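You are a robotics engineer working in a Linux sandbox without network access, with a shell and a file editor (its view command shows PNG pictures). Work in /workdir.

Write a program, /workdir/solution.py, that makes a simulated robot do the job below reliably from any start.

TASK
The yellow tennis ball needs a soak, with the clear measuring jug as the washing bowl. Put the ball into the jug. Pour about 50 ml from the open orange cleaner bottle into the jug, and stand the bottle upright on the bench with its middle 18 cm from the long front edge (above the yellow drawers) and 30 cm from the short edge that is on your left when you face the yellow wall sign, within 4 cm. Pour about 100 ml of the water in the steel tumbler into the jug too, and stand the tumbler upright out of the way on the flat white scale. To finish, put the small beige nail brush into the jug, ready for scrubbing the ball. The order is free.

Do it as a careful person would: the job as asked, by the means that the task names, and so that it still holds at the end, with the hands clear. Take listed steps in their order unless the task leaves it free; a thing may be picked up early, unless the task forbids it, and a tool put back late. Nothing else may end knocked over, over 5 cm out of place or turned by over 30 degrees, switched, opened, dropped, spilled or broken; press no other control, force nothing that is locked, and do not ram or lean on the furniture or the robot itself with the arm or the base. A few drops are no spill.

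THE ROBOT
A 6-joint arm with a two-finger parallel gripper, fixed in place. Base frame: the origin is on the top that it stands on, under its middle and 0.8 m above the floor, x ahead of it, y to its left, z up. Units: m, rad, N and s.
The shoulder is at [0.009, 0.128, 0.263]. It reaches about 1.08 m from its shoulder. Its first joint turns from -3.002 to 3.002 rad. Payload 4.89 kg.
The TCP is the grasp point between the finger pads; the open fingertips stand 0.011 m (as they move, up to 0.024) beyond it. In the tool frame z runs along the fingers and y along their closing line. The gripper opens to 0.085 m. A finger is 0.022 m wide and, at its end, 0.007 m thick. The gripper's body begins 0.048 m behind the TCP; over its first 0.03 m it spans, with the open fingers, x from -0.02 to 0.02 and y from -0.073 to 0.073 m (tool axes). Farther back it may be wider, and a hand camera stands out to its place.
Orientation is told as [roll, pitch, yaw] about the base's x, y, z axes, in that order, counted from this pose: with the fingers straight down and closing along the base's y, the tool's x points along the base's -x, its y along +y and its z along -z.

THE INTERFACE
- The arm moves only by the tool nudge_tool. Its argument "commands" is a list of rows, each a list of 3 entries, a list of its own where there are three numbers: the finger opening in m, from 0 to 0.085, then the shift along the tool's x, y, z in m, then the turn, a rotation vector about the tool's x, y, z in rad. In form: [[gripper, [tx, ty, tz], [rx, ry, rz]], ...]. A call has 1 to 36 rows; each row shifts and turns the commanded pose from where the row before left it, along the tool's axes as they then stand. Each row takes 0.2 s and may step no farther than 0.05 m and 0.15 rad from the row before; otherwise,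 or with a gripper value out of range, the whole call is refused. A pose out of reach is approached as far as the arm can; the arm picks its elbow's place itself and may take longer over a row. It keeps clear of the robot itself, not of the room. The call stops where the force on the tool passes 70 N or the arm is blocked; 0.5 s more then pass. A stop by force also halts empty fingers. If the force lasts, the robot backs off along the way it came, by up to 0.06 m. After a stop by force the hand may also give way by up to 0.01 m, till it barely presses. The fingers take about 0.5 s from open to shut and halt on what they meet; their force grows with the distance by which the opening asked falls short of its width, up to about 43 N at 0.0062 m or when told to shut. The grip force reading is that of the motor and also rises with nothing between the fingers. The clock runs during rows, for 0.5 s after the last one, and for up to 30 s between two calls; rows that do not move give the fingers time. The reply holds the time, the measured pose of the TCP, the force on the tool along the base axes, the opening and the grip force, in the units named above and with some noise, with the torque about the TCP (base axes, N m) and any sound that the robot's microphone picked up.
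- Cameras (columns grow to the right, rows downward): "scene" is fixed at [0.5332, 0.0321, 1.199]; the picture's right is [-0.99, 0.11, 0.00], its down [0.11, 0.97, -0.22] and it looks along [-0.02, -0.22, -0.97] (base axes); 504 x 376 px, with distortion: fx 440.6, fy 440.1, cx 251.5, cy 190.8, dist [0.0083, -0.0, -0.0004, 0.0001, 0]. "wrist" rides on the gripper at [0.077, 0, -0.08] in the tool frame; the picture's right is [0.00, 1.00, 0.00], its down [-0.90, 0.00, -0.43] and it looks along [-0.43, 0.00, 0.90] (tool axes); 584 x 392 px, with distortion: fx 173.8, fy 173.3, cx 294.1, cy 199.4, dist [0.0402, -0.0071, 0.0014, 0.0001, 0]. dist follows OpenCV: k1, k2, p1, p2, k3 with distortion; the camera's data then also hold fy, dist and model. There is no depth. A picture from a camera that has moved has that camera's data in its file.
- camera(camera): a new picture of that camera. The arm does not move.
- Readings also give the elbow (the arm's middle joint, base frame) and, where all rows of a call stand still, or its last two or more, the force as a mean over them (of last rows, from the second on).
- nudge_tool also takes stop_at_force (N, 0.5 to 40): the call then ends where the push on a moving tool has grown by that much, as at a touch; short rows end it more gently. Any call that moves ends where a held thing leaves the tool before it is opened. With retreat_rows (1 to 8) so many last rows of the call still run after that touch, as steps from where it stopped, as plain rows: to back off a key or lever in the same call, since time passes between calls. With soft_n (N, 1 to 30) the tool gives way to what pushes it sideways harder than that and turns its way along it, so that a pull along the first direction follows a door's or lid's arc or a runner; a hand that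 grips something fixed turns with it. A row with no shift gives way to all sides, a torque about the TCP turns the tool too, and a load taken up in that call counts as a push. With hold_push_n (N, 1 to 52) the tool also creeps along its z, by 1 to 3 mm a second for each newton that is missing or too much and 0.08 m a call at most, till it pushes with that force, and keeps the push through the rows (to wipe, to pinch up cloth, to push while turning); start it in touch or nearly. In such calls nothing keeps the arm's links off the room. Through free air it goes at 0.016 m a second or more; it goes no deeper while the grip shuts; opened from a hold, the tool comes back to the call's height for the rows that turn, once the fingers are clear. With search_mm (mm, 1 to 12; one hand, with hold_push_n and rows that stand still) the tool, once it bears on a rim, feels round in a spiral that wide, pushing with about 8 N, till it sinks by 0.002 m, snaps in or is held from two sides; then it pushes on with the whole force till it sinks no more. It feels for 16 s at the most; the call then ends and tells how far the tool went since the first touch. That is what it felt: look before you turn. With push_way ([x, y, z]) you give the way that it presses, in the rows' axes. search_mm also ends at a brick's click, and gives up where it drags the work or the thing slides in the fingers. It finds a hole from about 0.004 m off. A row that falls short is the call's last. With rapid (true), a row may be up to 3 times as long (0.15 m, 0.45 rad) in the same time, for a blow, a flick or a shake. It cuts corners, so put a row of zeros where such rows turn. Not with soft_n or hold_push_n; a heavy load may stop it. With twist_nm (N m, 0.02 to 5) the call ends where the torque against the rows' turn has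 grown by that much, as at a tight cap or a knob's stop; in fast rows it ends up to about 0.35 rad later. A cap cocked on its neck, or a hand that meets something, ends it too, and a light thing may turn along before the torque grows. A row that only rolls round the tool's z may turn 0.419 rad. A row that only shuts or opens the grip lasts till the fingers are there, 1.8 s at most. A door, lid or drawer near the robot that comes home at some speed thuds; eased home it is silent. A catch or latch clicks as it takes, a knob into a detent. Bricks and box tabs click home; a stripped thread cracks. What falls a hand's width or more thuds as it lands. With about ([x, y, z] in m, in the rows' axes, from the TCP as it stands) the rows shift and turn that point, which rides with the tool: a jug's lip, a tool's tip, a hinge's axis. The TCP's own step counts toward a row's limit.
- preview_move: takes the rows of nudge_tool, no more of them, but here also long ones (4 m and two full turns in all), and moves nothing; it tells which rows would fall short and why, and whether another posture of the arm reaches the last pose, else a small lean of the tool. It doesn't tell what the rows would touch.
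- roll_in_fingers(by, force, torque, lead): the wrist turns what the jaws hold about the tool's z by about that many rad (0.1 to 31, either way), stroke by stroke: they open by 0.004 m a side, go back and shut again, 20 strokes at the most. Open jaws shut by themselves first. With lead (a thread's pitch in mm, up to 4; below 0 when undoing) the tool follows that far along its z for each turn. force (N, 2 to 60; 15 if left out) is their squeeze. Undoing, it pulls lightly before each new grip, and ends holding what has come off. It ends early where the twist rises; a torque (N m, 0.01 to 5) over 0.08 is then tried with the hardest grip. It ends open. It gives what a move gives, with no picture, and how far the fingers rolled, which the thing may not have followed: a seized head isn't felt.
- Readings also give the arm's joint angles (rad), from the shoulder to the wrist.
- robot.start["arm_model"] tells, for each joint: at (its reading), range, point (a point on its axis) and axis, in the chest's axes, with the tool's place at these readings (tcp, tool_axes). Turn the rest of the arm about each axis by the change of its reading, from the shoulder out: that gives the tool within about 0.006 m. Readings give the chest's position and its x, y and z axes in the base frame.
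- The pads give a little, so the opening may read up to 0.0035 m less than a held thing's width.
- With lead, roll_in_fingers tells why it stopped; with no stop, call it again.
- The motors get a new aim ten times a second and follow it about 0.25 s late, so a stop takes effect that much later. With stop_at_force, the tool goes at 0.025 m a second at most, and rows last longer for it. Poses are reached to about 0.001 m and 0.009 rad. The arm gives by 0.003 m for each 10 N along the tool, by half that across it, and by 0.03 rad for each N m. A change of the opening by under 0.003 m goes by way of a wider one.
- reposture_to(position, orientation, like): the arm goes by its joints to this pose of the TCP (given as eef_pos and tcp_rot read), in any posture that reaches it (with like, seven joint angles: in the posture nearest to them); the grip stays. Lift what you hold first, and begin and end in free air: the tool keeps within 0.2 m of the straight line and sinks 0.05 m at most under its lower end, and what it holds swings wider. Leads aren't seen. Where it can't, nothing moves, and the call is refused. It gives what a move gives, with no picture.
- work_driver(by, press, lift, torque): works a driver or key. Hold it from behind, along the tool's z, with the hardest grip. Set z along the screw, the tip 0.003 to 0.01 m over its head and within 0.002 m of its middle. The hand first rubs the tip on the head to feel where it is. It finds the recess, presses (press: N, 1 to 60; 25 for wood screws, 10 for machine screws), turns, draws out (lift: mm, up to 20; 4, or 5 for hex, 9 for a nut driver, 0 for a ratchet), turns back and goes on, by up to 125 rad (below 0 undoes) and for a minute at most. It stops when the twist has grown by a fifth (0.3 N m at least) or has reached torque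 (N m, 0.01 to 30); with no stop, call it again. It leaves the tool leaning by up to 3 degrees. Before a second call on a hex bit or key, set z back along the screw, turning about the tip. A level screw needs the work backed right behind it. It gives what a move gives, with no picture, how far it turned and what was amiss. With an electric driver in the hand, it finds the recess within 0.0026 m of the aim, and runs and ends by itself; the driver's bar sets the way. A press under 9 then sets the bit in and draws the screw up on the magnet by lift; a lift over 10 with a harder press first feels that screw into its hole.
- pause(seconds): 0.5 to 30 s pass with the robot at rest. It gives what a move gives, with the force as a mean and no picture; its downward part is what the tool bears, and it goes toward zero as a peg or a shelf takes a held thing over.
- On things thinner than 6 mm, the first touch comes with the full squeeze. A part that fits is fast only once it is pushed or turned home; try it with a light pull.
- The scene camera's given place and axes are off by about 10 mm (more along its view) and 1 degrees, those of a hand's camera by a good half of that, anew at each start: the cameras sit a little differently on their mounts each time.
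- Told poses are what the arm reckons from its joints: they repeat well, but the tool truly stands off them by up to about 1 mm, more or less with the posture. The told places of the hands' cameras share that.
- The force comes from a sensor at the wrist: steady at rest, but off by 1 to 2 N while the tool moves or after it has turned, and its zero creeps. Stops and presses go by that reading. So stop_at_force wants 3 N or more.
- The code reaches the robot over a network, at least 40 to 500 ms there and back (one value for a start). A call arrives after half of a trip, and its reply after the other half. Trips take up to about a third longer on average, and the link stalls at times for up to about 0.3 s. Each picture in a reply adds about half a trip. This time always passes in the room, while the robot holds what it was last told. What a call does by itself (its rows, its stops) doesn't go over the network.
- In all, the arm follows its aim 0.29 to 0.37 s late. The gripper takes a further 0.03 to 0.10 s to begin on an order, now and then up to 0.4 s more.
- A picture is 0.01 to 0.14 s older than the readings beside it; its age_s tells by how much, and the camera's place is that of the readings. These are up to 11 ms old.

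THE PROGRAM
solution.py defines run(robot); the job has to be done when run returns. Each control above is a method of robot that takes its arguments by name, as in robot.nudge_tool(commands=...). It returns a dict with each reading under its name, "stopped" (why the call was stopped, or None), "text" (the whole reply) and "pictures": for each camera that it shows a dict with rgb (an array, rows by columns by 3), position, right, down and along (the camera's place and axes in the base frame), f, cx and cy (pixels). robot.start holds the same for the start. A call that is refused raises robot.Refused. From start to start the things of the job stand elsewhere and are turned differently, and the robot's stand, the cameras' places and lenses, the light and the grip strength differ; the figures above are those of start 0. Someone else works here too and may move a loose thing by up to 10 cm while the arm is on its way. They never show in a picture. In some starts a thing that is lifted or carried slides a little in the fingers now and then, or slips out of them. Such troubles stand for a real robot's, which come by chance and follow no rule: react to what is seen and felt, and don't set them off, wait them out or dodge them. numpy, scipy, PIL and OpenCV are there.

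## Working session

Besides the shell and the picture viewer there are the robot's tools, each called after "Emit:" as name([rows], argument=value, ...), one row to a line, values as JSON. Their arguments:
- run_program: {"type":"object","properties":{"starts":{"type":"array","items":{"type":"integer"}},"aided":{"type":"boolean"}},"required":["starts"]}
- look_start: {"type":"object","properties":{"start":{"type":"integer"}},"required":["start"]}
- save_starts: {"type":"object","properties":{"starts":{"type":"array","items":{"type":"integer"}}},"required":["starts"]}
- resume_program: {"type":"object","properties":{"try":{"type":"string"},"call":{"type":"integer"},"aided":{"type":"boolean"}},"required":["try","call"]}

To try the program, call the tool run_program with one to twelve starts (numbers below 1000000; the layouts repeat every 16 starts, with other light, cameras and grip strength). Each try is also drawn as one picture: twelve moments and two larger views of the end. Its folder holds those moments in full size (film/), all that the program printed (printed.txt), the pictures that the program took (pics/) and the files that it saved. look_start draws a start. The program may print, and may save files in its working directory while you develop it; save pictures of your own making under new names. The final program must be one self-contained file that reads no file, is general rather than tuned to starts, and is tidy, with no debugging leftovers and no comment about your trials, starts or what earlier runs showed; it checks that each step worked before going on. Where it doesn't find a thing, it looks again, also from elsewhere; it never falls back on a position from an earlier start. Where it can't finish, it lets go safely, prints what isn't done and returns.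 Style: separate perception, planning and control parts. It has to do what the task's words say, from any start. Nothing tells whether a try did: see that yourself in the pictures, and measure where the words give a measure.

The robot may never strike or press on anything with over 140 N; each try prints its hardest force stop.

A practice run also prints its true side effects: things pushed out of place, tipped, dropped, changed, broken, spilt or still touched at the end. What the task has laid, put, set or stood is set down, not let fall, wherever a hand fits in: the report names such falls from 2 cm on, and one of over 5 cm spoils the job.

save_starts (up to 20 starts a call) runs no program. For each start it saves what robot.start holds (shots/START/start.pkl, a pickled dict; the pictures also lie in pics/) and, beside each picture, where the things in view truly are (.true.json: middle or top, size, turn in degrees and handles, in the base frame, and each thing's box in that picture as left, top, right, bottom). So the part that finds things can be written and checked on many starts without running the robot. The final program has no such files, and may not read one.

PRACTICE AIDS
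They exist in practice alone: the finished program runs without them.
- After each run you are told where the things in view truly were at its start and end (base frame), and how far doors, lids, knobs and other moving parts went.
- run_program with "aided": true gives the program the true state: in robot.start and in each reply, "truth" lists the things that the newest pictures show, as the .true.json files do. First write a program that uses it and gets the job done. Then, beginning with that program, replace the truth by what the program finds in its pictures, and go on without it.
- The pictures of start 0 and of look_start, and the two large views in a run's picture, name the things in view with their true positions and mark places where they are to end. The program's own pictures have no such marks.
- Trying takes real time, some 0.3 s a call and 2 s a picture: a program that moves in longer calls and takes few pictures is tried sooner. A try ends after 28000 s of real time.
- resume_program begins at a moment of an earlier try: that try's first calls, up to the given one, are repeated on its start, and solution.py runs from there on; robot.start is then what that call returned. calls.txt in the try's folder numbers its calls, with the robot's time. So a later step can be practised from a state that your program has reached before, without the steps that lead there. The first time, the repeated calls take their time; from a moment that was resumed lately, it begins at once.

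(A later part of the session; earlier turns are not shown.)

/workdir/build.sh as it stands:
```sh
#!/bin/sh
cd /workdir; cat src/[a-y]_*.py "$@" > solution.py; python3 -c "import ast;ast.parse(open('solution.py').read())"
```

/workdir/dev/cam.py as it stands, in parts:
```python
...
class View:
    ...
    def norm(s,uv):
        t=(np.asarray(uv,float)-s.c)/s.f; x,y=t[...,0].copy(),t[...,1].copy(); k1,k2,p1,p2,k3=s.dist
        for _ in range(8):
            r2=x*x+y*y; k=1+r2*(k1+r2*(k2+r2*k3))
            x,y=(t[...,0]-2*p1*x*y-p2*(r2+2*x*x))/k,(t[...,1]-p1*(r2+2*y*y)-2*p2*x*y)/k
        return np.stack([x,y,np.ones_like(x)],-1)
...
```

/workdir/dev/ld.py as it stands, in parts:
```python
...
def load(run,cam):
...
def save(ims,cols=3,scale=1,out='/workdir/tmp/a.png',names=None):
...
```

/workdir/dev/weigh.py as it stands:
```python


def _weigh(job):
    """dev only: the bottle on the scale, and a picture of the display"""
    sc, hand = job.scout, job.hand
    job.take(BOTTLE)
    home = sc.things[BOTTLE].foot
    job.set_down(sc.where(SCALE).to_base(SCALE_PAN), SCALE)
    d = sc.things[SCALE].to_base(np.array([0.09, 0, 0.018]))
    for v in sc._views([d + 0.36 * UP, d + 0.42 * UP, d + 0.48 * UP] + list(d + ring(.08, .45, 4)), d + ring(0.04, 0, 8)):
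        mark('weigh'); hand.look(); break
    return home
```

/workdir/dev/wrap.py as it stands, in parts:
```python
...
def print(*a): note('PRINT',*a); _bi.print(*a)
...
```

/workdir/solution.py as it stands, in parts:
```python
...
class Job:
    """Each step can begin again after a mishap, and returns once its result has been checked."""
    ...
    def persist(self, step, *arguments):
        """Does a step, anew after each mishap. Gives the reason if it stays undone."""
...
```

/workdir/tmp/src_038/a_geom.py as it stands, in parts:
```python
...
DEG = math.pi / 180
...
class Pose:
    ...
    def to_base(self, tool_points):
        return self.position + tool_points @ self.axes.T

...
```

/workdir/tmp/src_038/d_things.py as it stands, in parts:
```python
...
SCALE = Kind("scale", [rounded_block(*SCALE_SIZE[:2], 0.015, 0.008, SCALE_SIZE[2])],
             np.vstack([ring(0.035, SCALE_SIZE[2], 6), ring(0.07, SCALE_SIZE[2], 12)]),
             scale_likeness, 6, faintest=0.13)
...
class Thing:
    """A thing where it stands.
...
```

```bash
cd /workdir && md5sum solution.py && cat dev/disp.py && ls runs/038_start121/pics | tail -4 && cat runs/038_start121/pics/$(ls runs/038_start121/pics | grep json | tail -1) && tail -4 runs/038_start121/calls.txt && grep -c camera runs/038_start121/calls.txt && ls runs/038_start121/pics | grep -c png && ls runs/038_start121/pics | head -8
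```

```text
fe87b8f4fbb15b2ddd9190913c588ba3  solution.py
exec(open('/workdir/dev/ld.py').read())
# rectified scale displays: the last picture that shows it, and all pictures tagged 'weigh'
ims=[];names=[]
for r in sys.argv[1:]:
    V,b=loadlog(r); C=pickle.load(open(f'/workdir/runs/{r}/cal.pkl','rb'))
    if len(C)>3: sc=Thing(SCALE,*C[3])
    else: sc=truething([v.truth for v in V if 'kitchen scale pan' in v.truth][-1],SCALE)
    y,x=np.meshgrid(np.arange(-.05,.05,.0007),np.arange(.065,.11,.0007)); P=sc.to_base(np.dstack([x,y,0*x+.018]))
    ok=[k for k,v in enumerate(V) if v.sees(P).mean()>.97 and v.depth(P).mean()<.55 and v.position[2]>.2]
    for k in [k for k in ok if V[k].tag=='weigh']+ok[-1:]:
        im=V[k].sample(V[k].rgb,P); ims.append(np.pad(im*200/np.percentile(im,90),((18,0),(0,4),(0,0)))); names.append('%s %s'%(r.replace('_start','/'),'bot' if V[k].tag=='weigh' else k))
save(ims,8,names=names)
727_wrist.json
727_wrist.png
729_wrist.json
729_wrist.png
{"position": [0.4002, -0.5106, 0.4666], "right": [-0.3427, -0.9394, -0.0026], "down": [-0.8477, 0.308, 0.4319], "along": [-0.405, 0.1503, -0.9019], "f": 173.8, "cx": 294.1, "cy": 199.4, "fy": 173.3, "dist": [0.0402, -0.0071, 0.0014, 0.0001, 0], "model": "radial", "age_s": 0.04}670 1263.2 s camera
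671 1263.6 s camera
672 1269.2 s nudge_tool
673 1269.3 s camera
283
285
000_scene.json
000_scene.png
000_wrist.json
000_wrist.png
001_wrist.json
001_wrist.png
003_wrist.json
003_wrist.png
```

```bash
cd /workdir && cat > dev/disp2.py <<'EOF'
"""scale displays of plain runs, from their saved pictures (told camera places)"""
import sys,glob,json,math,numpy as np,cv2
from PIL import Image
exec(open('/workdir/dev/ld.py').read())
def scale_of(start):
    lay=start%16
    if lay==1: return np.array([.636,-.071,0]),135*DEG
    return np.array([.35 if lay in (2,8,10) else .4,-.5,0]),90*DEG
def proj(c,P):
    R=np.array([c['right'],c['down'],c['along']]); q=(P-c['position'])@R.T
    K=np.array([[c['f'],0,c['cx']],[0,c['fy'],c['cy']],[0,0,1.]])
    return cv2.projectPoints(q.reshape(-1,3),np.zeros(3),np.zeros(3),K,np.array(c['dist'],float))[0].reshape(*P.shape[:-1],2).astype(np.float32),q[...,2]
ims=[];names=[]
for r in sys.argv[1:]:
    foot,yaw=scale_of(int(r.split('start')[1])); sc=Thing(SCALE,foot,yaw)
    y,x=np.meshgrid(np.arange(-.06,.06,.0006),np.arange(.05,.125,.0006)); P=sc.to_base(np.dstack([x,y,0*x+.018]))
    fs=sorted(glob.glob(f'/workdir/runs/{r}/pics/*_wrist.json'),key=lambda f:int(f.split('/')[-1].split('_')[0]))
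    for f in fs[::-1]:
        c=json.load(open(f)); px,d=proj(c,P)
        if d.min()>.1 and d.mean()<.55 and (px>0).all() and (px<[584,392]).all():
            im=cv2.remap(np.array(Image.open(f[:-4]+'png').convert('RGB'),np.float32),px[...,0],px[...,1],cv2.INTER_CUBIC)
            ims.append(np.pad(im*200/np.percentile(im,90),((18,0),(0,4),(0,0)))); names.append(r.replace('_start','/')); break
save(ims,6,names=names)
EOF
python3 dev/disp2.py $(for i in $(seq 112 123); do echo 038_start$i; done)
cat > dev/when.py <<'EOF'
"""the call at which the stood bottle is first looked at from above"""
import sys,glob,json,numpy as np
for r in sys.argv[1:]:
    lay=int(r.split('start')[1])%16
    goal=np.array([.722,.663]) if lay==1 else np.array([.93 if lay in (2,8,10) else .98,-.04])
    fs=sorted(glob.glob(f'/workdir/runs/{r}/pics/*_wrist.json'),key=lambda f:int(f.split('/')[-1].split('_')[0]))[1:]
    cams=[l.split() for l in open(f'/workdir/runs/{r}/calls.txt') if l.strip().endswith('camera')]
    assert len(cams)==len(fs),(len(cams),len(fs))
    out=[(int(k[0]),float(k[1])) for k,f in zip(cams,fs) if (c:=json.load(open(f))) and np.linalg.norm(np.array(c['position'][:2])-goal)<.075 and .44<c['position'][2]<.51 and float(k[1])>150]
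    print(r,out,'end',cams[-1][:2])
EOF
python3 dev/when.py $(for i in $(seq 112 123); do echo 038_start$i; done)
```

```text
038_start112 [(229, 507.1), (230, 507.6), (389, 819.9), (390, 820.4)] end ['392', '825.9']
038_start113 [(160, 286.4), (161, 286.6), (290, 534.6), (291, 534.9)] end ['293', '540.5']
038_start114 [(162, 339.1), (163, 339.6), (291, 597.4), (292, 597.9)] end ['294', '603.6']
038_start115 [(163, 343.6), (164, 344.0), (358, 739.5), (359, 740.1)] end ['361', '746.0']
038_start116 [(214, 473.4), (215, 474.1), (407, 881.2), (408, 881.8)] end ['410', '887.8']
038_start117 [(243, 483.2), (244, 483.6), (373, 749.1), (374, 749.5)] end ['376', '755.0']
038_start118 [(242, 529.5), (243, 530.1), (372, 820.7), (373, 821.4)] end ['375', '827.3']
038_start119 [(212, 413.3), (213, 413.7), (341, 665.0), (342, 665.3)] end ['344', '670.8']
038_start120 [(161, 308.4), (162, 308.7), (290, 559.6), (291, 560.0)] end ['293', '565.4']
038_start121 [(537, 995.8), (538, 996.1), (670, 1263.2), (671, 1263.6)] end ['673', '1269.3']
038_start122 [(163, 323.0), (164, 323.3), (175, 337.0), (176, 337.4), (305, 591.0), (306, 591.4)] end ['308', '596.9']
038_start123 [(294, 611.9), (295, 612.3), (448, 916.0), (449, 916.4)] end ['451', '922.0']
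```

View /workdir/tmp/a.png

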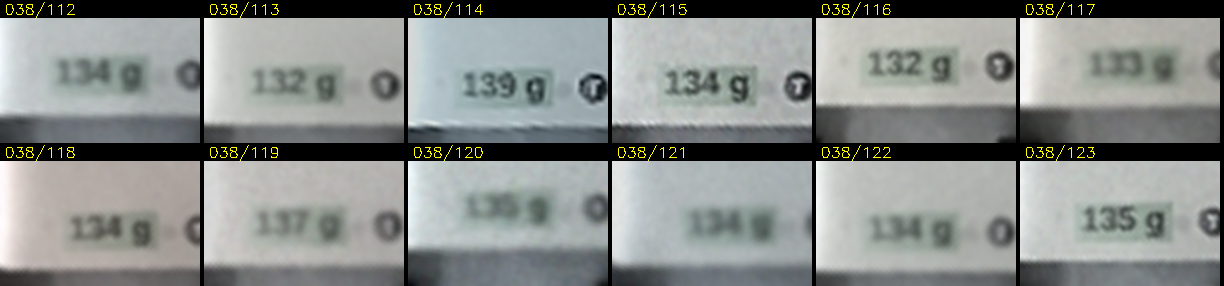

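```bash
cd /workdir && cp solution.py tmp/final_038.py && cat > dev/x12.py <<'EOF'


def run(robot):
    job = Job(robot)
    job.persist(job.scout.survey)
    print(job.persist(_weigh, job))
EOF
./build.sh dev/weigh.py dev/x12.py dev/wrap.py && echo built
```

```text
built
```

Emit:
resume_program(try="038_start121", call=538)

```text
start 121: the program ran to its end; ended at 1133 s after 57 calls; force stops 0; side effects: none; picture: runs/039_start121/film.png
truly, at the start (base frame, m): tennis ball middle [0.528, 0.101, 0.033], turned 157.0 degrees; measuring jug middle [0.77, -0.035, 0.073], turned 90.0 degrees; cleaner bottle middle [0.6, -0.08, 0.124], turned 90.0 degrees; cleaning bench top top [0.58, -0.24, 0.0], turned 90.0 degrees; steel tumbler middle [0.279, 0.051, 0.053], turned 126.0 degrees; kitchen scale pan top [0.4, -0.518, 0.018], turned -180.0 degrees; nail brush middle [0.506, -0.028, 0.017], turned -143.0 degrees; short two and a half kilo dumbbell middle [0.28, -0.26, 0.059], turned -180.0 degrees; kitchen scale tare button middle [0.345, -0.414, 0.019], slid to -0.0 (shut 0.0, open 0.002)
truly, at the end (base frame, m): tennis ball middle [0.528, 0.101, 0.033], turned 157.0 degrees; measuring jug middle [0.77, -0.035, 0.073], turned 90.0 degrees; cleaner bottle middle [0.4, -0.514, 0.142], turned 39.0 degrees; cleaning bench top top [0.58, -0.24, 0.0], turned 90.0 degrees; steel tumbler middle [0.279, 0.051, 0.053], turned 126.0 degrees; nail brush middle [0.506, -0.028, 0.017], turned -143.0 degrees; short five kilo dumbbell middle [0.52, -0.26, 0.073], turned -180.0 degrees; spray bottle trigger middle [0.72, -0.483, 0.225], turned to -0.0 degrees (shut 0.0, open 20.0); kitchen scale tare button middle [0.345, -0.414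, 0.019], slid to -0.0 (shut 0.0, open 0.002); short two and a half kilo dumbbell middle [0.28, -0.26, 0.059], turned -180.0 degrees; kitchen scale middle [0.4, -0.5, 0.009], turned -180.0 degrees; surface spray bottle middle [0.72, -0.52, 0.135], turned -90.0 degrees; sponge middle [0.75, -0.38, 0.016]; drawn wet wipe middle [0.743, -0.226, 0.013], its own corners [[0.76, -0.233, 0.0], [0.733, -0.197, 0.001], [0.758, -0.276, 0.002], [0.797, -0.239, 0.0]], 19% lying open
truly, parts that move: kitchen scale tare button slides from 0 (shut) to 2 (open) mm: -0 at the start, -0 to -0 on the way, -0 at the end; dial turns from 0 (shut) to 355 (open) degrees: 0 at the start, 0 to 0 on the way, 0 at the end; bench wipes pack lid turns from 0 (shut) to 150 (open) degrees: -0 at the start, -0 to -0 on the way, -0 at the end; spray bottle trigger turns from 0 (shut) to 20 (open) degrees: -0 at the start, -0 to -0 on the way, -0 at the end; middle bench drawer slides from 0 (shut) to 360 (open) mm: 0 at the start, 0 to 0 on the way, 0 at the end; left bench drawer slides from 0 (shut) to 360 (open) mm: 0 at the start, 0 to 0 on the way, 0 at the end
None
```

Emit:
resume_program(try="038_start123", call=295)

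```text
start 123: the program ran to its end; ended at 747 s after 57 calls; force stops 0; side effects: none; picture: runs/040_start123/film.png
truly, at the start (base frame, m): tennis ball middle [0.782, 0.11, 0.033], turned 16.0 degrees; measuring jug middle [0.771, -0.055, 0.073], turned 32.0 degrees; cleaner bottle middle [0.585, -0.08, 0.124], turned 104.0 degrees; cleaning bench top top [0.58, -0.24, 0.0], turned 90.0 degrees; steel tumbler middle [0.375, 0.047, 0.053], turned 173.0 degrees; kitchen scale pan top [0.4, -0.518, 0.018], turned -180.0 degrees; nail brush middle [0.601, 0.063, 0.017], turned 174.0 degrees; short five kilo dumbbell middle [0.52, -0.26, 0.073], turned -180.0 degrees
truly, at the end (base frame, m): tennis ball middle [0.782, 0.11, 0.033], turned 16.0 degrees; measuring jug middle [0.771, -0.055, 0.073], turned 32.0 degrees; cleaner bottle middle [0.402, -0.515, 0.142], turned -30.0 degrees; cleaning bench top top [0.58, -0.24, 0.0], turned 90.0 degrees; steel tumbler middle [0.375, 0.047, 0.053], turned 173.0 degrees; nail brush middle [0.601, 0.063, 0.017], turned 174.0 degrees; kitchen scale tare button middle [0.345, -0.414, 0.019], slid to -0.0 (shut 0.0, open 0.002); kitchen scale middle [0.4, -0.5, 0.009], turned -180.0 degrees; short five kilo dumbbell middle [0.52, -0.26, 0.073], turned -180.0 degrees; short two and a half kilo dumbbell middle [0.28, -0.26, 0.059], turned -180.0 degrees; spray bottle trigger middle [0.72, -0.483, 0.225], turned to -0.0 degrees (shut 0.0, open 20.0); surface spray bottle middle [0.72, -0.52, 0.135], turned -90.0 degrees; dial middle [0.08, -0.53, 0.048], turned to 0.0 degrees (shut 0.0, open 355.0); kitchen timer middle [0.08, -0.53, 0.017], turned -180.0 degrees; sponge middle [0.75, -0.38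, 0.016]; bench wipes pack lid middle [0.029, -0.245, 0.055], turned to -0.0 degrees (shut 0.0, open 150.0)
truly, parts that move: kitchen scale tare button slides from 0 (shut) to 2 (open) mm: -0 at the start, -0 to -0 on the way, -0 at the end; dial turns from 0 (shut) to 355 (open) degrees: 0 at the start, 0 to 0 on the way, 0 at the end; bench wipes pack lid turns from 0 (shut) to 150 (open) degrees: -0 at the start, -0 to -0 on the way, -0 at the end; spray bottle trigger turns from 0 (shut) to 20 (open) degrees: -0 at the start, -0 to -0 on the way, -0 at the end; middle bench drawer slides from 0 (shut) to 360 (open) mm: 0 at the start, 0 to 0 on the way, 0 at the end; left bench drawer slides from 0 (shut) to 360 (open) mm: 0 at the start, 0 to 0 on the way, 0 at the end
None
```

Emit:
resume_program(try="038_start118", call=243)

```text
start 118: the program ran to its end; ended at 667 s after 56 calls; force stops 0; side effects: none; picture: runs/041_start118/film.png
truly, at the start (base frame, m): tennis ball middle [0.599, 0.073, 0.033], turned -124.0 degrees; measuring jug middle [0.77, -0.035, 0.073], turned 90.0 degrees; cleaner bottle middle [0.588, -0.053, 0.124], turned -149.0 degrees; cleaning bench top top [0.58, -0.24, 0.0], turned 90.0 degrees; steel tumbler middle [0.458, -0.071, 0.053], turned 80.0 degrees; kitchen scale pan top [0.4, -0.518, 0.018], turned -180.0 degrees; nail brush middle [0.433, 0.113, 0.017], turned -153.0 degrees; short five kilo dumbbell middle [0.52, -0.26, 0.073], turned -180.0 degrees
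truly, at the end (base frame, m): tennis ball middle [0.599, 0.073, 0.033], turned -124.0 degrees; measuring jug middle [0.77, -0.035, 0.073], turned 90.0 degrees; cleaner bottle middle [0.401, -0.514, 0.142], turned -28.0 degrees; cleaning bench top top [0.58, -0.24, 0.0], turned 90.0 degrees; steel tumbler middle [0.458, -0.071, 0.053], turned 80.0 degrees; nail brush middle [0.433, 0.113, 0.017], turned -153.0 degrees; kitchen scale tare button middle [0.345, -0.414, 0.019], slid to -0.0 (shut 0.0, open 0.002); kitchen scale middle [0.4, -0.5, 0.009], turned -180.0 degrees; short two and a half kilo dumbbell middle [0.28, -0.26, 0.059], turned -180.0 degrees; short five kilo dumbbell middle [0.52, -0.26, 0.073], turned -180.0 degrees; spray bottle trigger middle [0.72, -0.483, 0.225], turned to -0.0 degrees (shut 0.0, open 20.0); surface spray bottle middle [0.72, -0.52, 0.135], turned -90.0 degrees; dial middle [0.08, -0.53, 0.048], turned to 0.0 degrees (shut 0.0, open 355.0); kitchen timer middle [0.08, -0.53, 0.017], turned -180.0 degrees; sponge middle [0.75, -0.38, 0.016]; bench wipes pack lid middle [0.029, -0.245, 0.055], turned to -0.0 degrees (shut 0.0, open 150.0)
truly, parts that move: kitchen scale tare button slides from 0 (shut) to 2 (open) mm: -0 at the start, -0 to -0 on the way, -0 at the end; dial turns from 0 (shut) to 355 (open) degrees: 0 at the start, 0 to 0 on the way, 0 at the end; bench wipes pack lid turns from 0 (shut) to 150 (open) degrees: -0 at the start, -0 to -0 on the way, -0 at the end; spray bottle trigger turns from 0 (shut) to 20 (open) degrees: -0 at the start, -0 to -0 on the way, -0 at the end; middle bench drawer slides from 0 (shut) to 360 (open) mm: 0 at the start, 0 to 0 on the way, 0 at the end; left bench drawer slides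 from 0 (shut) to 360 (open) mm: 0 at the start, 0 to 0 on the way, 0 at the end
None
```

Emit:
resume_program(try="038_start117", call=244)

```text
start 117: the program ran to its end; ended at 619 s after 57 calls; force stops 0; side effects: none; picture: runs/042_start117/film.png
truly, at the start (base frame, m): tennis ball middle [0.812, 0.104, 0.033], turned -92.0 degrees; measuring jug middle [0.77, -0.035, 0.073], turned 90.0 degrees; cleaner bottle middle [0.583, -0.069, 0.124], turned 118.0 degrees; cleaning bench top top [0.58, -0.24, 0.0], turned 90.0 degrees; steel tumbler middle [0.429, 0.036, 0.053], turned 85.0 degrees; kitchen scale pan top [0.4, -0.518, 0.018], turned -180.0 degrees; nail brush middle [0.276, 0.051, 0.017], turned 47.0 degrees; short five kilo dumbbell middle [0.52, -0.26, 0.073], turned -180.0 degrees
truly, at the end (base frame, m): tennis ball middle [0.812, 0.104, 0.033], turned -92.0 degrees; measuring jug middle [0.77, -0.035, 0.073], turned 90.0 degrees; cleaner bottle middle [0.405, -0.516, 0.142], turned 138.0 degrees; cleaning bench top top [0.58, -0.24, 0.0], turned 90.0 degrees; steel tumbler middle [0.429, 0.036, 0.053], turned 85.0 degrees; nail brush middle [0.276, 0.051, 0.017], turned 47.0 degrees; kitchen scale tare button middle [0.345, -0.414, 0.019], slid to -0.0 (shut 0.0, open 0.002); kitchen scale middle [0.4, -0.5, 0.009], turned -180.0 degrees; short five kilo dumbbell middle [0.52, -0.26, 0.073], turned -180.0 degrees; short two and a half kilo dumbbell middle [0.28, -0.26, 0.059], turned -180.0 degrees; surface spray bottle middle [0.72, -0.52, 0.135], turned -90.0 degrees; dial middle [0.08, -0.53, 0.048], turned to 0.0 degrees (shut 0.0, open 355.0); sponge middle [0.75, -0.38, 0.016]
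truly, parts that move: kitchen scale tare button slides from 0 (shut) to 2 (open) mm: -0 at the start, -0 to -0 on the way, -0 at the end; spray bottle trigger turns from 0 (shut) to 20 (open) degrees: -0 at the start, -0 to -0 on the way, -0 at the end; dial turns from 0 (shut) to 355 (open) degrees: 0 at the start, 0 to 0 on the way, 0 at the end
None
```

Emit:
resume_program(try="038_start116", call=215)

```text
start 116: the program ran to its end; ended at 618 s after 57 calls; force stops 0; side effects: none; picture: runs/043_start116/film.png
truly, at the start (base frame, m): tennis ball middle [0.591, 0.075, 0.033], turned 47.0 degrees; measuring jug middle [0.77, -0.035, 0.073], turned 90.0 degrees; cleaner bottle middle [0.593, -0.068, 0.124], turned 17.0 degrees; cleaning bench top top [0.58, -0.24, 0.0], turned 90.0 degrees; steel tumbler middle [0.476, -0.078, 0.053], turned 102.0 degrees; kitchen scale pan top [0.4, -0.518, 0.018], turned -180.0 degrees; nail brush middle [0.269, 0.066, 0.017], turned -52.0 degrees
truly, at the end (base frame, m): tennis ball middle [0.591, 0.075, 0.033], turned 47.0 degrees; measuring jug middle [0.77, -0.035, 0.073], turned 90.0 degrees; cleaner bottle middle [0.402, -0.516, 0.142], turned 146.0 degrees; cleaning bench top top [0.58, -0.24, 0.0], turned 90.0 degrees; steel tumbler middle [0.476, -0.078, 0.053], turned 102.0 degrees; nail brush middle [0.269, 0.066, 0.017], turned -52.0 degrees; kitchen scale tare button middle [0.345, -0.414, 0.019], slid to -0.0 (shut 0.0, open 0.002); kitchen scale middle [0.4, -0.5, 0.009], turned -180.0 degrees; short five kilo dumbbell middle [0.52, -0.26, 0.073], turned -180.0 degrees; short two and a half kilo dumbbell middle [0.28, -0.26, 0.059], turned -180.0 degrees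; surface spray bottle middle [0.72, -0.52, 0.135], turned -90.0 degrees; dial middle [0.08, -0.53, 0.048], turned to 0.0 degrees (shut 0.0, open 355.0); sponge middle [0.75, -0.38, 0.016]
truly, parts that move: bench wipes pack lid turns from 0 (shut) to 150 (open) degrees: -0 at the start, -0 to -0 on the way, -0 at the end; middle bench drawer slides from 0 (shut) to 360 (open) mm: 0 at the start, 0 to 0 on the way, 0 at the end; left bench drawer slides from 0 (shut) to 360 (open) mm: 0 at the start, 0 to 0 on the way, 0 at the end; dial turns from 0 (shut) to 355 (open) degrees: 0 at the start, 0 to 0 on the way, 0 at the end; kitchen scale tare button slides from 0 (shut) to 2 (open) mm: -0 at the start, -0 to -0 on the way, -0 at the end; spray bottle trigger turns from 0 (shut) to 20 (open) degrees: -0 at the start, -0 to -0 on the way, -0 at the end
None
```

Emit:
resume_program(try="038_start120", call=162)

```text
start 120: the program ran to its end; ended at 436 s after 57 calls; force stops 0; side effects: none; picture: runs/044_start120/film.png
truly, at the start (base frame, m): tennis ball middle [0.544, 0.101, 0.033], turned -47.0 degrees; measuring jug middle [0.72, -0.035, 0.073], turned 90.0 degrees; cleaner bottle middle [0.546, -0.091, 0.124], turned 106.0 degrees; cleaning bench top top [0.53, -0.24, 0.0], turned 90.0 degrees; steel tumbler middle [0.442, -0.05, 0.053], turned 162.0 degrees; kitchen scale pan top [0.35, -0.518, 0.018], turned -180.0 degrees; nail brush middle [0.256, 0.049, 0.017], turned -88.0 degrees; short two and a half kilo dumbbell middle [0.23, -0.26, 0.059], turned -180.0 degrees; kitchen scale tare button middle [0.295, -0.414, 0.019], slid to -0.0 (shut 0.0, open 0.002); short five kilo dumbbell middle [0.47, -0.26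, 0.073], turned -180.0 degrees; kitchen scale middle [0.35, -0.5, 0.009], turned -180.0 degrees
truly, at the end (base frame, m): tennis ball middle [0.544, 0.101, 0.033], turned -47.0 degrees; measuring jug middle [0.72, -0.035, 0.073], turned 90.0 degrees; cleaner bottle middle [0.355, -0.512, 0.142], turned -40.0 degrees; cleaning bench top top [0.53, -0.24, 0.0], turned 90.0 degrees; steel tumbler middle [0.442, -0.05, 0.053], turned 162.0 degrees; nail brush middle [0.256, 0.049, 0.017], turned -88.0 degrees; short two and a half kilo dumbbell middle [0.23, -0.26, 0.059], turned -180.0 degrees; kitchen scale tare button middle [0.295, -0.414, 0.019], slid to -0.0 (shut 0.0, open 0.002); short five kilo dumbbell middle [0.47, -0.26, 0.073], turned -180.0 degrees; kitchen scale middle [0.35, -0.5, 0.009], turned 180.0 degrees; dial middle [0.03, -0.53, 0.048], turned to 0.0 degrees (shut 0.0, open 355.0); spray bottle trigger middle [0.67, -0.483, 0.225], turned to -0.0 degrees (shut 0.0, open 20.0); bench wipes pack lid middle [-0.021, -0.245, 0.055], turned to -0.0 degrees (shut 0.0, open 150.0); kitchen timer middle [0.03, -0.53, 0.017], turned -180.0 degrees; wipes pack middle [-0.02, -0.245, 0.024], turned 180.0 degrees
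truly, parts that move: kitchen scale tare button slides from 0 (shut) to 2 (open) mm: -0 at the start, -0 to -0 on the way, -0 at the end; spray bottle trigger turns from 0 (shut) to 20 (open) degrees: -0 at the start, -0 to -0 on the way, -0 at the end; middle bench drawer slides from 0 (shut) to 360 (open) mm: 0 at the start, 0 to 0 on the way, 0 at the end; left bench drawer slides from 0 (shut) to 360 (open) mm: 0 at the start, 0 to 0 on the way, 0 at the end; dial turns from 0 (shut) to 355 (open) degrees: 0 at the start, 0 to 0 on the way, 0 at the end; bench wipes pack lid turns from 0 (shut) to 150 (open) degrees: -0 at the start, -0 to -0 on the way, -0 at the end
None
```

```bash
cd /workdir && ./build.sh && md5sum solution.py tmp/final_038.py && ls runs | tail -6 && python3 dev/disp.py $(ls runs | tail -6)
```

```text
fe87b8f4fbb15b2ddd9190913c588ba3  solution.py
fe87b8f4fbb15b2ddd9190913c588ba3  tmp/final_038.py
039_start121
040_start123
041_start118
042_start117
043_start116
044_start120
```

View /workdir/tmp/a.png

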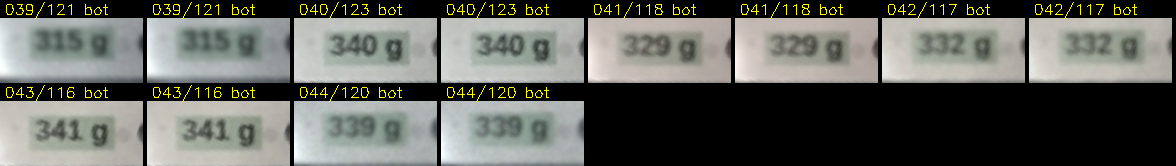

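```bash
cd /workdir && md5sum solution.py && sed -n 110,251p src/e_held.py && cat runs/038_start121/printed.txt
```

```text
fe87b8f4fbb15b2ddd9190913c588ba3  solution.py
    return edges


def mouth_edges(view, far):
    """Edge strength as the end of the orange on the far rows, and as any change on the others."""
    rgb = cv2.GaussianBlur(view.rgb, (0, 0), 0.8)

    def edges(across):
        colours = sample_pixels(rgb, across)
        orange = np.percentile(colours[..., 0] - colours[..., 1], 75, axis=1).clip(15, None)
        slope = ndimage.gaussian_filter1d(colours, 1.5, axis=1, order=1) / orange[:, None, None]
        beyond = np.roll(colours, -6, axis=1) + 3
        ends = (slope[..., 1] - slope[..., 0]) * ramp(beyond[..., 1] / beyond[..., 0], 0.62, 0.75)
        return np.where(far[:, None], ends, np.linalg.norm(slope, axis=-1)) / 0.06
    return edges


def fit_rim(view, rim, edges, load, spread, windows, pivot=np.zeros(3)):
    """A held vessel moved so that its rim lies on the picture's edges, and how much of it does.

    The spread tells how freely it shifts along its three axes, pitches and rolls.
    """
    def moved(values):
        change = values * spread
        return load.moved(change[:3], *change[3:], pivot)

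    values, share = snap(view, lambda values: view.from_tool(moved(values).to_tool(rim)), edges,
                         np.zeros(5), np.ones(5), windows)
    return moved(values), share


def bottle_in_hand(view, load, standing):
    """The held bottle as the rim of its mouth shows it, and its weight; None if not seen.

    While it stands it is upright, and only its place between the flat pads is open. After that
    it can also swing about them. The rim's shape tells such a swing from a sideways slide.
    """
    rim, mouth = ring(BOTTLE_MOUTH, BOTTLE_HEIGHT, 120), BOTTLE_HEIGHT * UP
    fit = partial(fit_rim, view, rim, mouth_edges(view, rim[:, 0] > -0.3 * BOTTLE_MOUTH))
    spread = (0.004, 0.003, 0.004, 0, 0) if standing else (0, 0.002, 0.004, 0.05, 0)
    pads = -0.005 * load.axes[:, 2]  # the middle of where they bear
    best, top = fit(load, spread, (4, 2), pads)
    for slide, sag in product((0, 0.008, 0.02, 0.035), (0,) if standing else (0, 7, 14, 21, -7)):
        if top > 0.66:
            break
        guess = load.moved(-slide * UP, sag * DEG, 0, pads)
        found, share = fit(guess, spread, (30, 14, 6, 3), pads)
        if share > top + 0.08:
            best, top = found, share
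    if not standing:
        place = best.to_tool(mouth)
        slid = replace(load, foot=load.foot + place - load.to_tool(mouth))
        best, top = max((fit(guess, (0.004, 0.002, 0.004, 0.05, 0), (3, 2), place)
                         for guess in (best, slid)), key=lambda result: result[1])
    return (best, bottle_weight(view, best)) if top > 0.45 else (None, None)


def neck_slant(load, camera):
    """How slantwise a camera, at a place in the tool frame, looks into the held bottle's neck."""
    x, _, z = load.to_own(camera)
    return math.atan2(-x, z - BOTTLE_NECK)


def bottle_weight(view, load):
    """The weight in g of the nearly level bottle, or None if its blue cleaner does not show.

    Through the mouth the camera sees how far the cleaner has run up the bottle's shoulder.
    """
    off_axis = np.arange(0.04, 0.017, -0.0001)
    shoulder = np.column_stack([off_axis, np.zeros_like(off_axis), 0.2473 - off_axis / 0.541])
    camera = load.to_own(view.in_tool)
    for z in (BOTTLE_HEIGHT, BOTTLE_NECK):  # the line of sight has to pass both ends of the neck
        passing = camera + (shoulder - camera) * (camera[2] - z) / (camera[2] - shoulder[:, 2:])
        shoulder = shoulder[np.linalg.norm(passing[:, :2], axis=1) < BOTTLE_MOUTH - 0.001]
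    past = load.tilt(view.hand_axes) / DEG - 84
    if len(shoulder) < 30 or not -3 < past < 5 or neck_slant(load, view.in_tool) < 29.5 * DEG:
        return None
    strips = shoulder + np.array([[[0, y, 0]] for y in (-0.0015, 0, 0.0015)])
    red, _, blue = view.sample(cv2.GaussianBlur(view.rgb, (0, 0), 0.7),
                               view.from_tool(load.to_tool(strips))).mean(0).T
    shallow = np.argmax(red > blue) - 8
    if not 0 < shallow < len(red) - 20 or blue[:shallow].mean() < 1.2 * red[:shallow].mean():
        return None
    tip = shallow + ndimage.gaussian_filter1d(blue, 3, order=1)[shallow:shallow + 26].argmin()
    reach = 1000 * shoulder[tip, 0]  # in mm from the axis; close to the neck it tells little
    return 371.5 - 20.4 * past - 17.9 * (reach - 25) if reach > 20.3 else None


def tumbler_bore(z):
    return 0.0248 + 0.095 * z


def water_under(height, tilt):
    """The ml that the tilted tumbler holds under a surface which meets its axis at a height."""
    z = np.linspace(0.004, TUMBLER_HEIGHT, 200)
    chord = np.clip((height - z) / max(math.tan(tilt), 1e-6) / tumbler_bore(z), -1, 1)
    wet = math.pi / 2 + np.arcsin(chord) + chord * np.sqrt(1 - chord ** 2)
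    return 1.02e6 * (wet * tumbler_bore(z) ** 2).mean() * np.ptp(z)


def tumbler_in_hand(view, load, standing):
    """The held tumbler, and the ml of water in it; None for what is not seen.

    Its rim gives its place, and the level waterline gives its lean.
    """
    rim = np.roll(ring(TUMBLER_RIM, TUMBLER_HEIGHT, 120), 27, 0)[:55]  # not before the fingers
    light = np.log(cv2.GaussianBlur(view.rgb.mean(-1), (0, 0), 0.7) + 10)
    edges = falling_edges(-light, 0.05)
    best, top = None, 0.5
    for down, out in product((0, 0.012, 0.024), (0, 0.012, -0.012, 0.024)):
        found, share = fit_rim(view, rim, edges, load.moved(np.array([out, 0, -down])),
                               (0.003, 0.002, 0.004, 0, 0), (14, 8, 4, 2))
        share -= 3 * np.linalg.norm(found.foot - load.foot)
        if share > top:
            best, top = found, share
        if top > 0.8:
            break
    if standing or best is None or best.tilt(view.hand_axes) > 42 * DEG:
        return best, None
    return fit_waterline(view, best, falling_edges(light, 0.04))


def fit_waterline(view, load, edges):
    """The tumbler turned about its rim so that its waterline fits, and the ml under that line."""
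    def leaning(values):
        return load.moved(np.zeros(3), *values[1:], load.to_tool(TUMBLER_HEIGHT * UP))

    def waterline(values):
        up, circle = leaning(values).up(view.hand_axes), ring(1, 0, 72)
        rise = circle @ up / up[2]
        z = (values[0] - tumbler_bore(0) * rise) / (1 + (tumbler_bore(1) - tumbler_bore(0)) * rise)
        z = np.clip(z, 0.004, TUMBLER_HEIGHT)[:, None]
        return view.from_tool(leaning(values).to_tool(circle * tumbler_bore(z) + z * UP))

    for pitch, window in ((0, 5), (0, 12), (0.15, 10), (-0.15, 10)):
        fits = [snap(view, waterline, edges, np.array([height, pitch, 0]),
                     np.array([0.01, 0.05, 0.04]), (window, 3, 2))
                for height in np.arange(0.025, 0.09, 0.012)]
        values, share = max(fits, key=lambda fit: fit[1] * (fit[0][0] > 0.018))
        if share > 0.82:
            return leaning(values), water_under(values[0], leaning(values).tilt(view.hand_axes))
    return load, None
Trying again, since the cleaner cannot be gauged.
Trying again, since the cleaner does not show in the bottle.
Trying again, since the cleaner does not show in the bottle.
Poured about 47 ml of cleaner.
Poured about 96 ml of water.
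Trying again, since stopped in row 9: the held thing left the tool; the commanded pose is now the measured one.
The job is done.
```

```bash
cd /workdir && cat > dev/leans.py <<'EOF'
"""hand lean and height at each picture of a plain run"""
import sys,glob,json,numpy as np,math
r=sys.argv[1]
fs=sorted(glob.glob(f'/workdir/runs/{r}/pics/*_wrist.json'),key=lambda f:int(f.split('/')[-1].split('_')[0]))[1:]
cams=[l.split() for l in open(f'/workdir/runs/{r}/calls.txt') if l.strip().endswith('camera')]
out=[]
for k,f in zip(cams,fs):
    c=json.load(open(f)); a=np.array(c['along']); rt=np.array(c['right']); hd=math.atan2(rt[1],rt[0])+math.pi/2
    lean=math.degrees(math.atan2(a@[math.cos(hd),math.sin(hd),0],-a[2]))+25.4
    if float(k[1])<float(sys.argv[2]): out.append('%s:%.0fs/%.1f'%(f.split('/')[-1][:3],float(k[1]),lean))
print(' '.join(out[11:]))
EOF
python3 dev/leans.py 038_start121 1000
```

```text
029:45s/37.8 032:58s/58.1 034:62s/58.0 037:65s/57.5 039:69s/57.9 043:74s/58.1 047:81s/57.7 050:85s/57.5 054:94s/7.9 056:96s/1.3 058:98s/-4.6 061:102s/-19.0 063:104s/-24.4 065:106s/-25.7 068:108s/-26.6 070:110s/-27.7 072:112s/-28.4 075:114s/-28.6 078:119s/-36.2 081:122s/-36.2 083:126s/-36.2 086:131s/-36.2 088:138s/-36.2 092:147s/-36.2 095:154s/-21.1 098:156s/-25.6 100:158s/-26.9 102:160s/-27.5 104:162s/-29.0 106:164s/-30.0 109:166s/-29.0 112:171s/-37.1 114:174s/-37.1 117:178s/-37.1 119:183s/-37.1 122:190s/-37.1 124:199s/-37.1 128:206s/-20.7 130:208s/-25.9 132:210s/-26.7 134:212s/-28.4 137:214s/-29.0 139:215s/-30.1 141:217s/-29.7 144:223s/-37.8 147:226s/-37.8 149:229s/-37.8 151:234s/-37.8 154:241s/-37.8 156:250s/-37.8 160:257s/-21.3 162:259s/-26.1 164:261s/-26.8 166:263s/-28.2 168:265s/-29.0 170:267s/-30.1 172:269s/-30.5 176:274s/-38.5 178:277s/-38.5 180:281s/-38.5 182:286s/-38.5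 185:293s/-38.5 187:302s/-38.5 190:306s/-38.8 193:309s/-38.8 195:313s/-38.8 197:318s/-38.8 199:325s/-38.8 202:333s/-38.8 205:340s/-21.9 207:343s/-26.2 209:345s/-27.3 211:346s/-28.5 213:348s/-29.2 215:350s/-30.4 219:357s/-21.5 221:359s/-26.4 223:361s/-27.1 225:363s/-28.4 227:365s/-29.5 229:366s/-30.4 237:387s/56.6 239:390s/56.0 242:393s/56.0 250:412s/57.9 253:416s/57.9 255:420s/57.9 257:423s/57.9 260:428s/57.9 263:435s/57.8 266:439s/57.1 269:448s/7.9 271:450s/-0.7 273:453s/-7.6 275:456s/-21.5 277:458s/-27.6 279:460s/-29.0 281:462s/-29.9 284:464s/-30.6 286:466s/-32.3 293:487s/53.8 296:490s/54.3 298:492s/53.2 306:512s/57.8 308:515s/57.7 311:519s/58.2 313:522s/57.6 316:527s/58.1 319:534s/58.0 321:539s/57.0 325:547s/7.7 327:550s/-2.4 329:552s/-8.4 331:555s/-22.4 333:558s/-28.2 335:560s/-29.6 337:562s/-30.8 339:563s/-31.7 341:565s/-33.1 349:586s/53.2 351:589s/53.1 353:592s/52.1 362:611s/58.1 364:615s/57.5 366:618s/57.9 368:622s/57.9 371:627s/58.0 374:634s/57.9 376:638s/57.5 380:647s/7.8 382:650s/-1.8 384:652s/-7.5 386:655s/-21.5 388:658s/-27.3 390:659s/-28.4 392:661s/-29.8 394:663s/-30.4 396:665s/-31.9 398:667s/-33.1 401:673s/-41.0 403:676s/-41.0 405:680s/-41.0 408:684s/-41.0 410:691s/-41.0 412:700s/-41.0 415:707s/-24.0 417:710s/-28.8 419:711s/-29.8 421:713s/-31.0 423:715s/-32.2 425:717s/-33.3 429:723s/-24.3 431:725s/-28.7 433:727s/-30.3 435:729s/-31.1 437:731s/-32.2 439:733s/-33.1 441:735s/-33.3 444:740s/-41.7 446:743s/-41.7 448:747s/-41.7 450:752s/-41.7 452:759s/-41.7 455:768s/-41.7 458:775s/-24.1 460:777s/-29.2 462:779s/-30.5 464:781s/-31.2 466:783s/-32.6 468:785s/-33.8 471:791s/-24.7 473:793s/-29.1 475:795s/-30.9 477:797s/-31.6 479:799s/-32.9 481:801s/-33.8 483:803s/-33.9 486:808s/-42.2 489:811s/-42.2 491:815s/-42.2 493:820s/-42.2 495:827s/-42.2 497:836s/-42.2 500:842s/-24.5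 502:845s/-30.6 504:847s/-32.2 506:848s/-33.3 508:850s/-34.3 510:852s/-35.0 514:858s/-26.4 516:861s/-31.2 518:863s/-32.5 520:864s/-33.4 522:866s/-34.7 524:868s/-35.3 526:870s/-35.7 529:875s/-43.6 531:878s/-43.6 533:882s/-43.6 535:887s/-43.6 537:894s/-43.6 540:903s/-43.6 543:910s/-26.3 545:912s/-31.7 547:914s/-33.1 549:916s/-33.8 551:918s/-34.6 553:920s/-35.9 556:926s/-26.9 558:928s/-31.6 560:930s/-32.9 562:932s/-33.6 564:934s/-34.7 566:936s/-35.8 575:970s/51.3 577:973s/51.3 579:975s/50.2 586:993s/50.6 588:996s/24.8 589:996s/24.8 591:999s/-0.0
```

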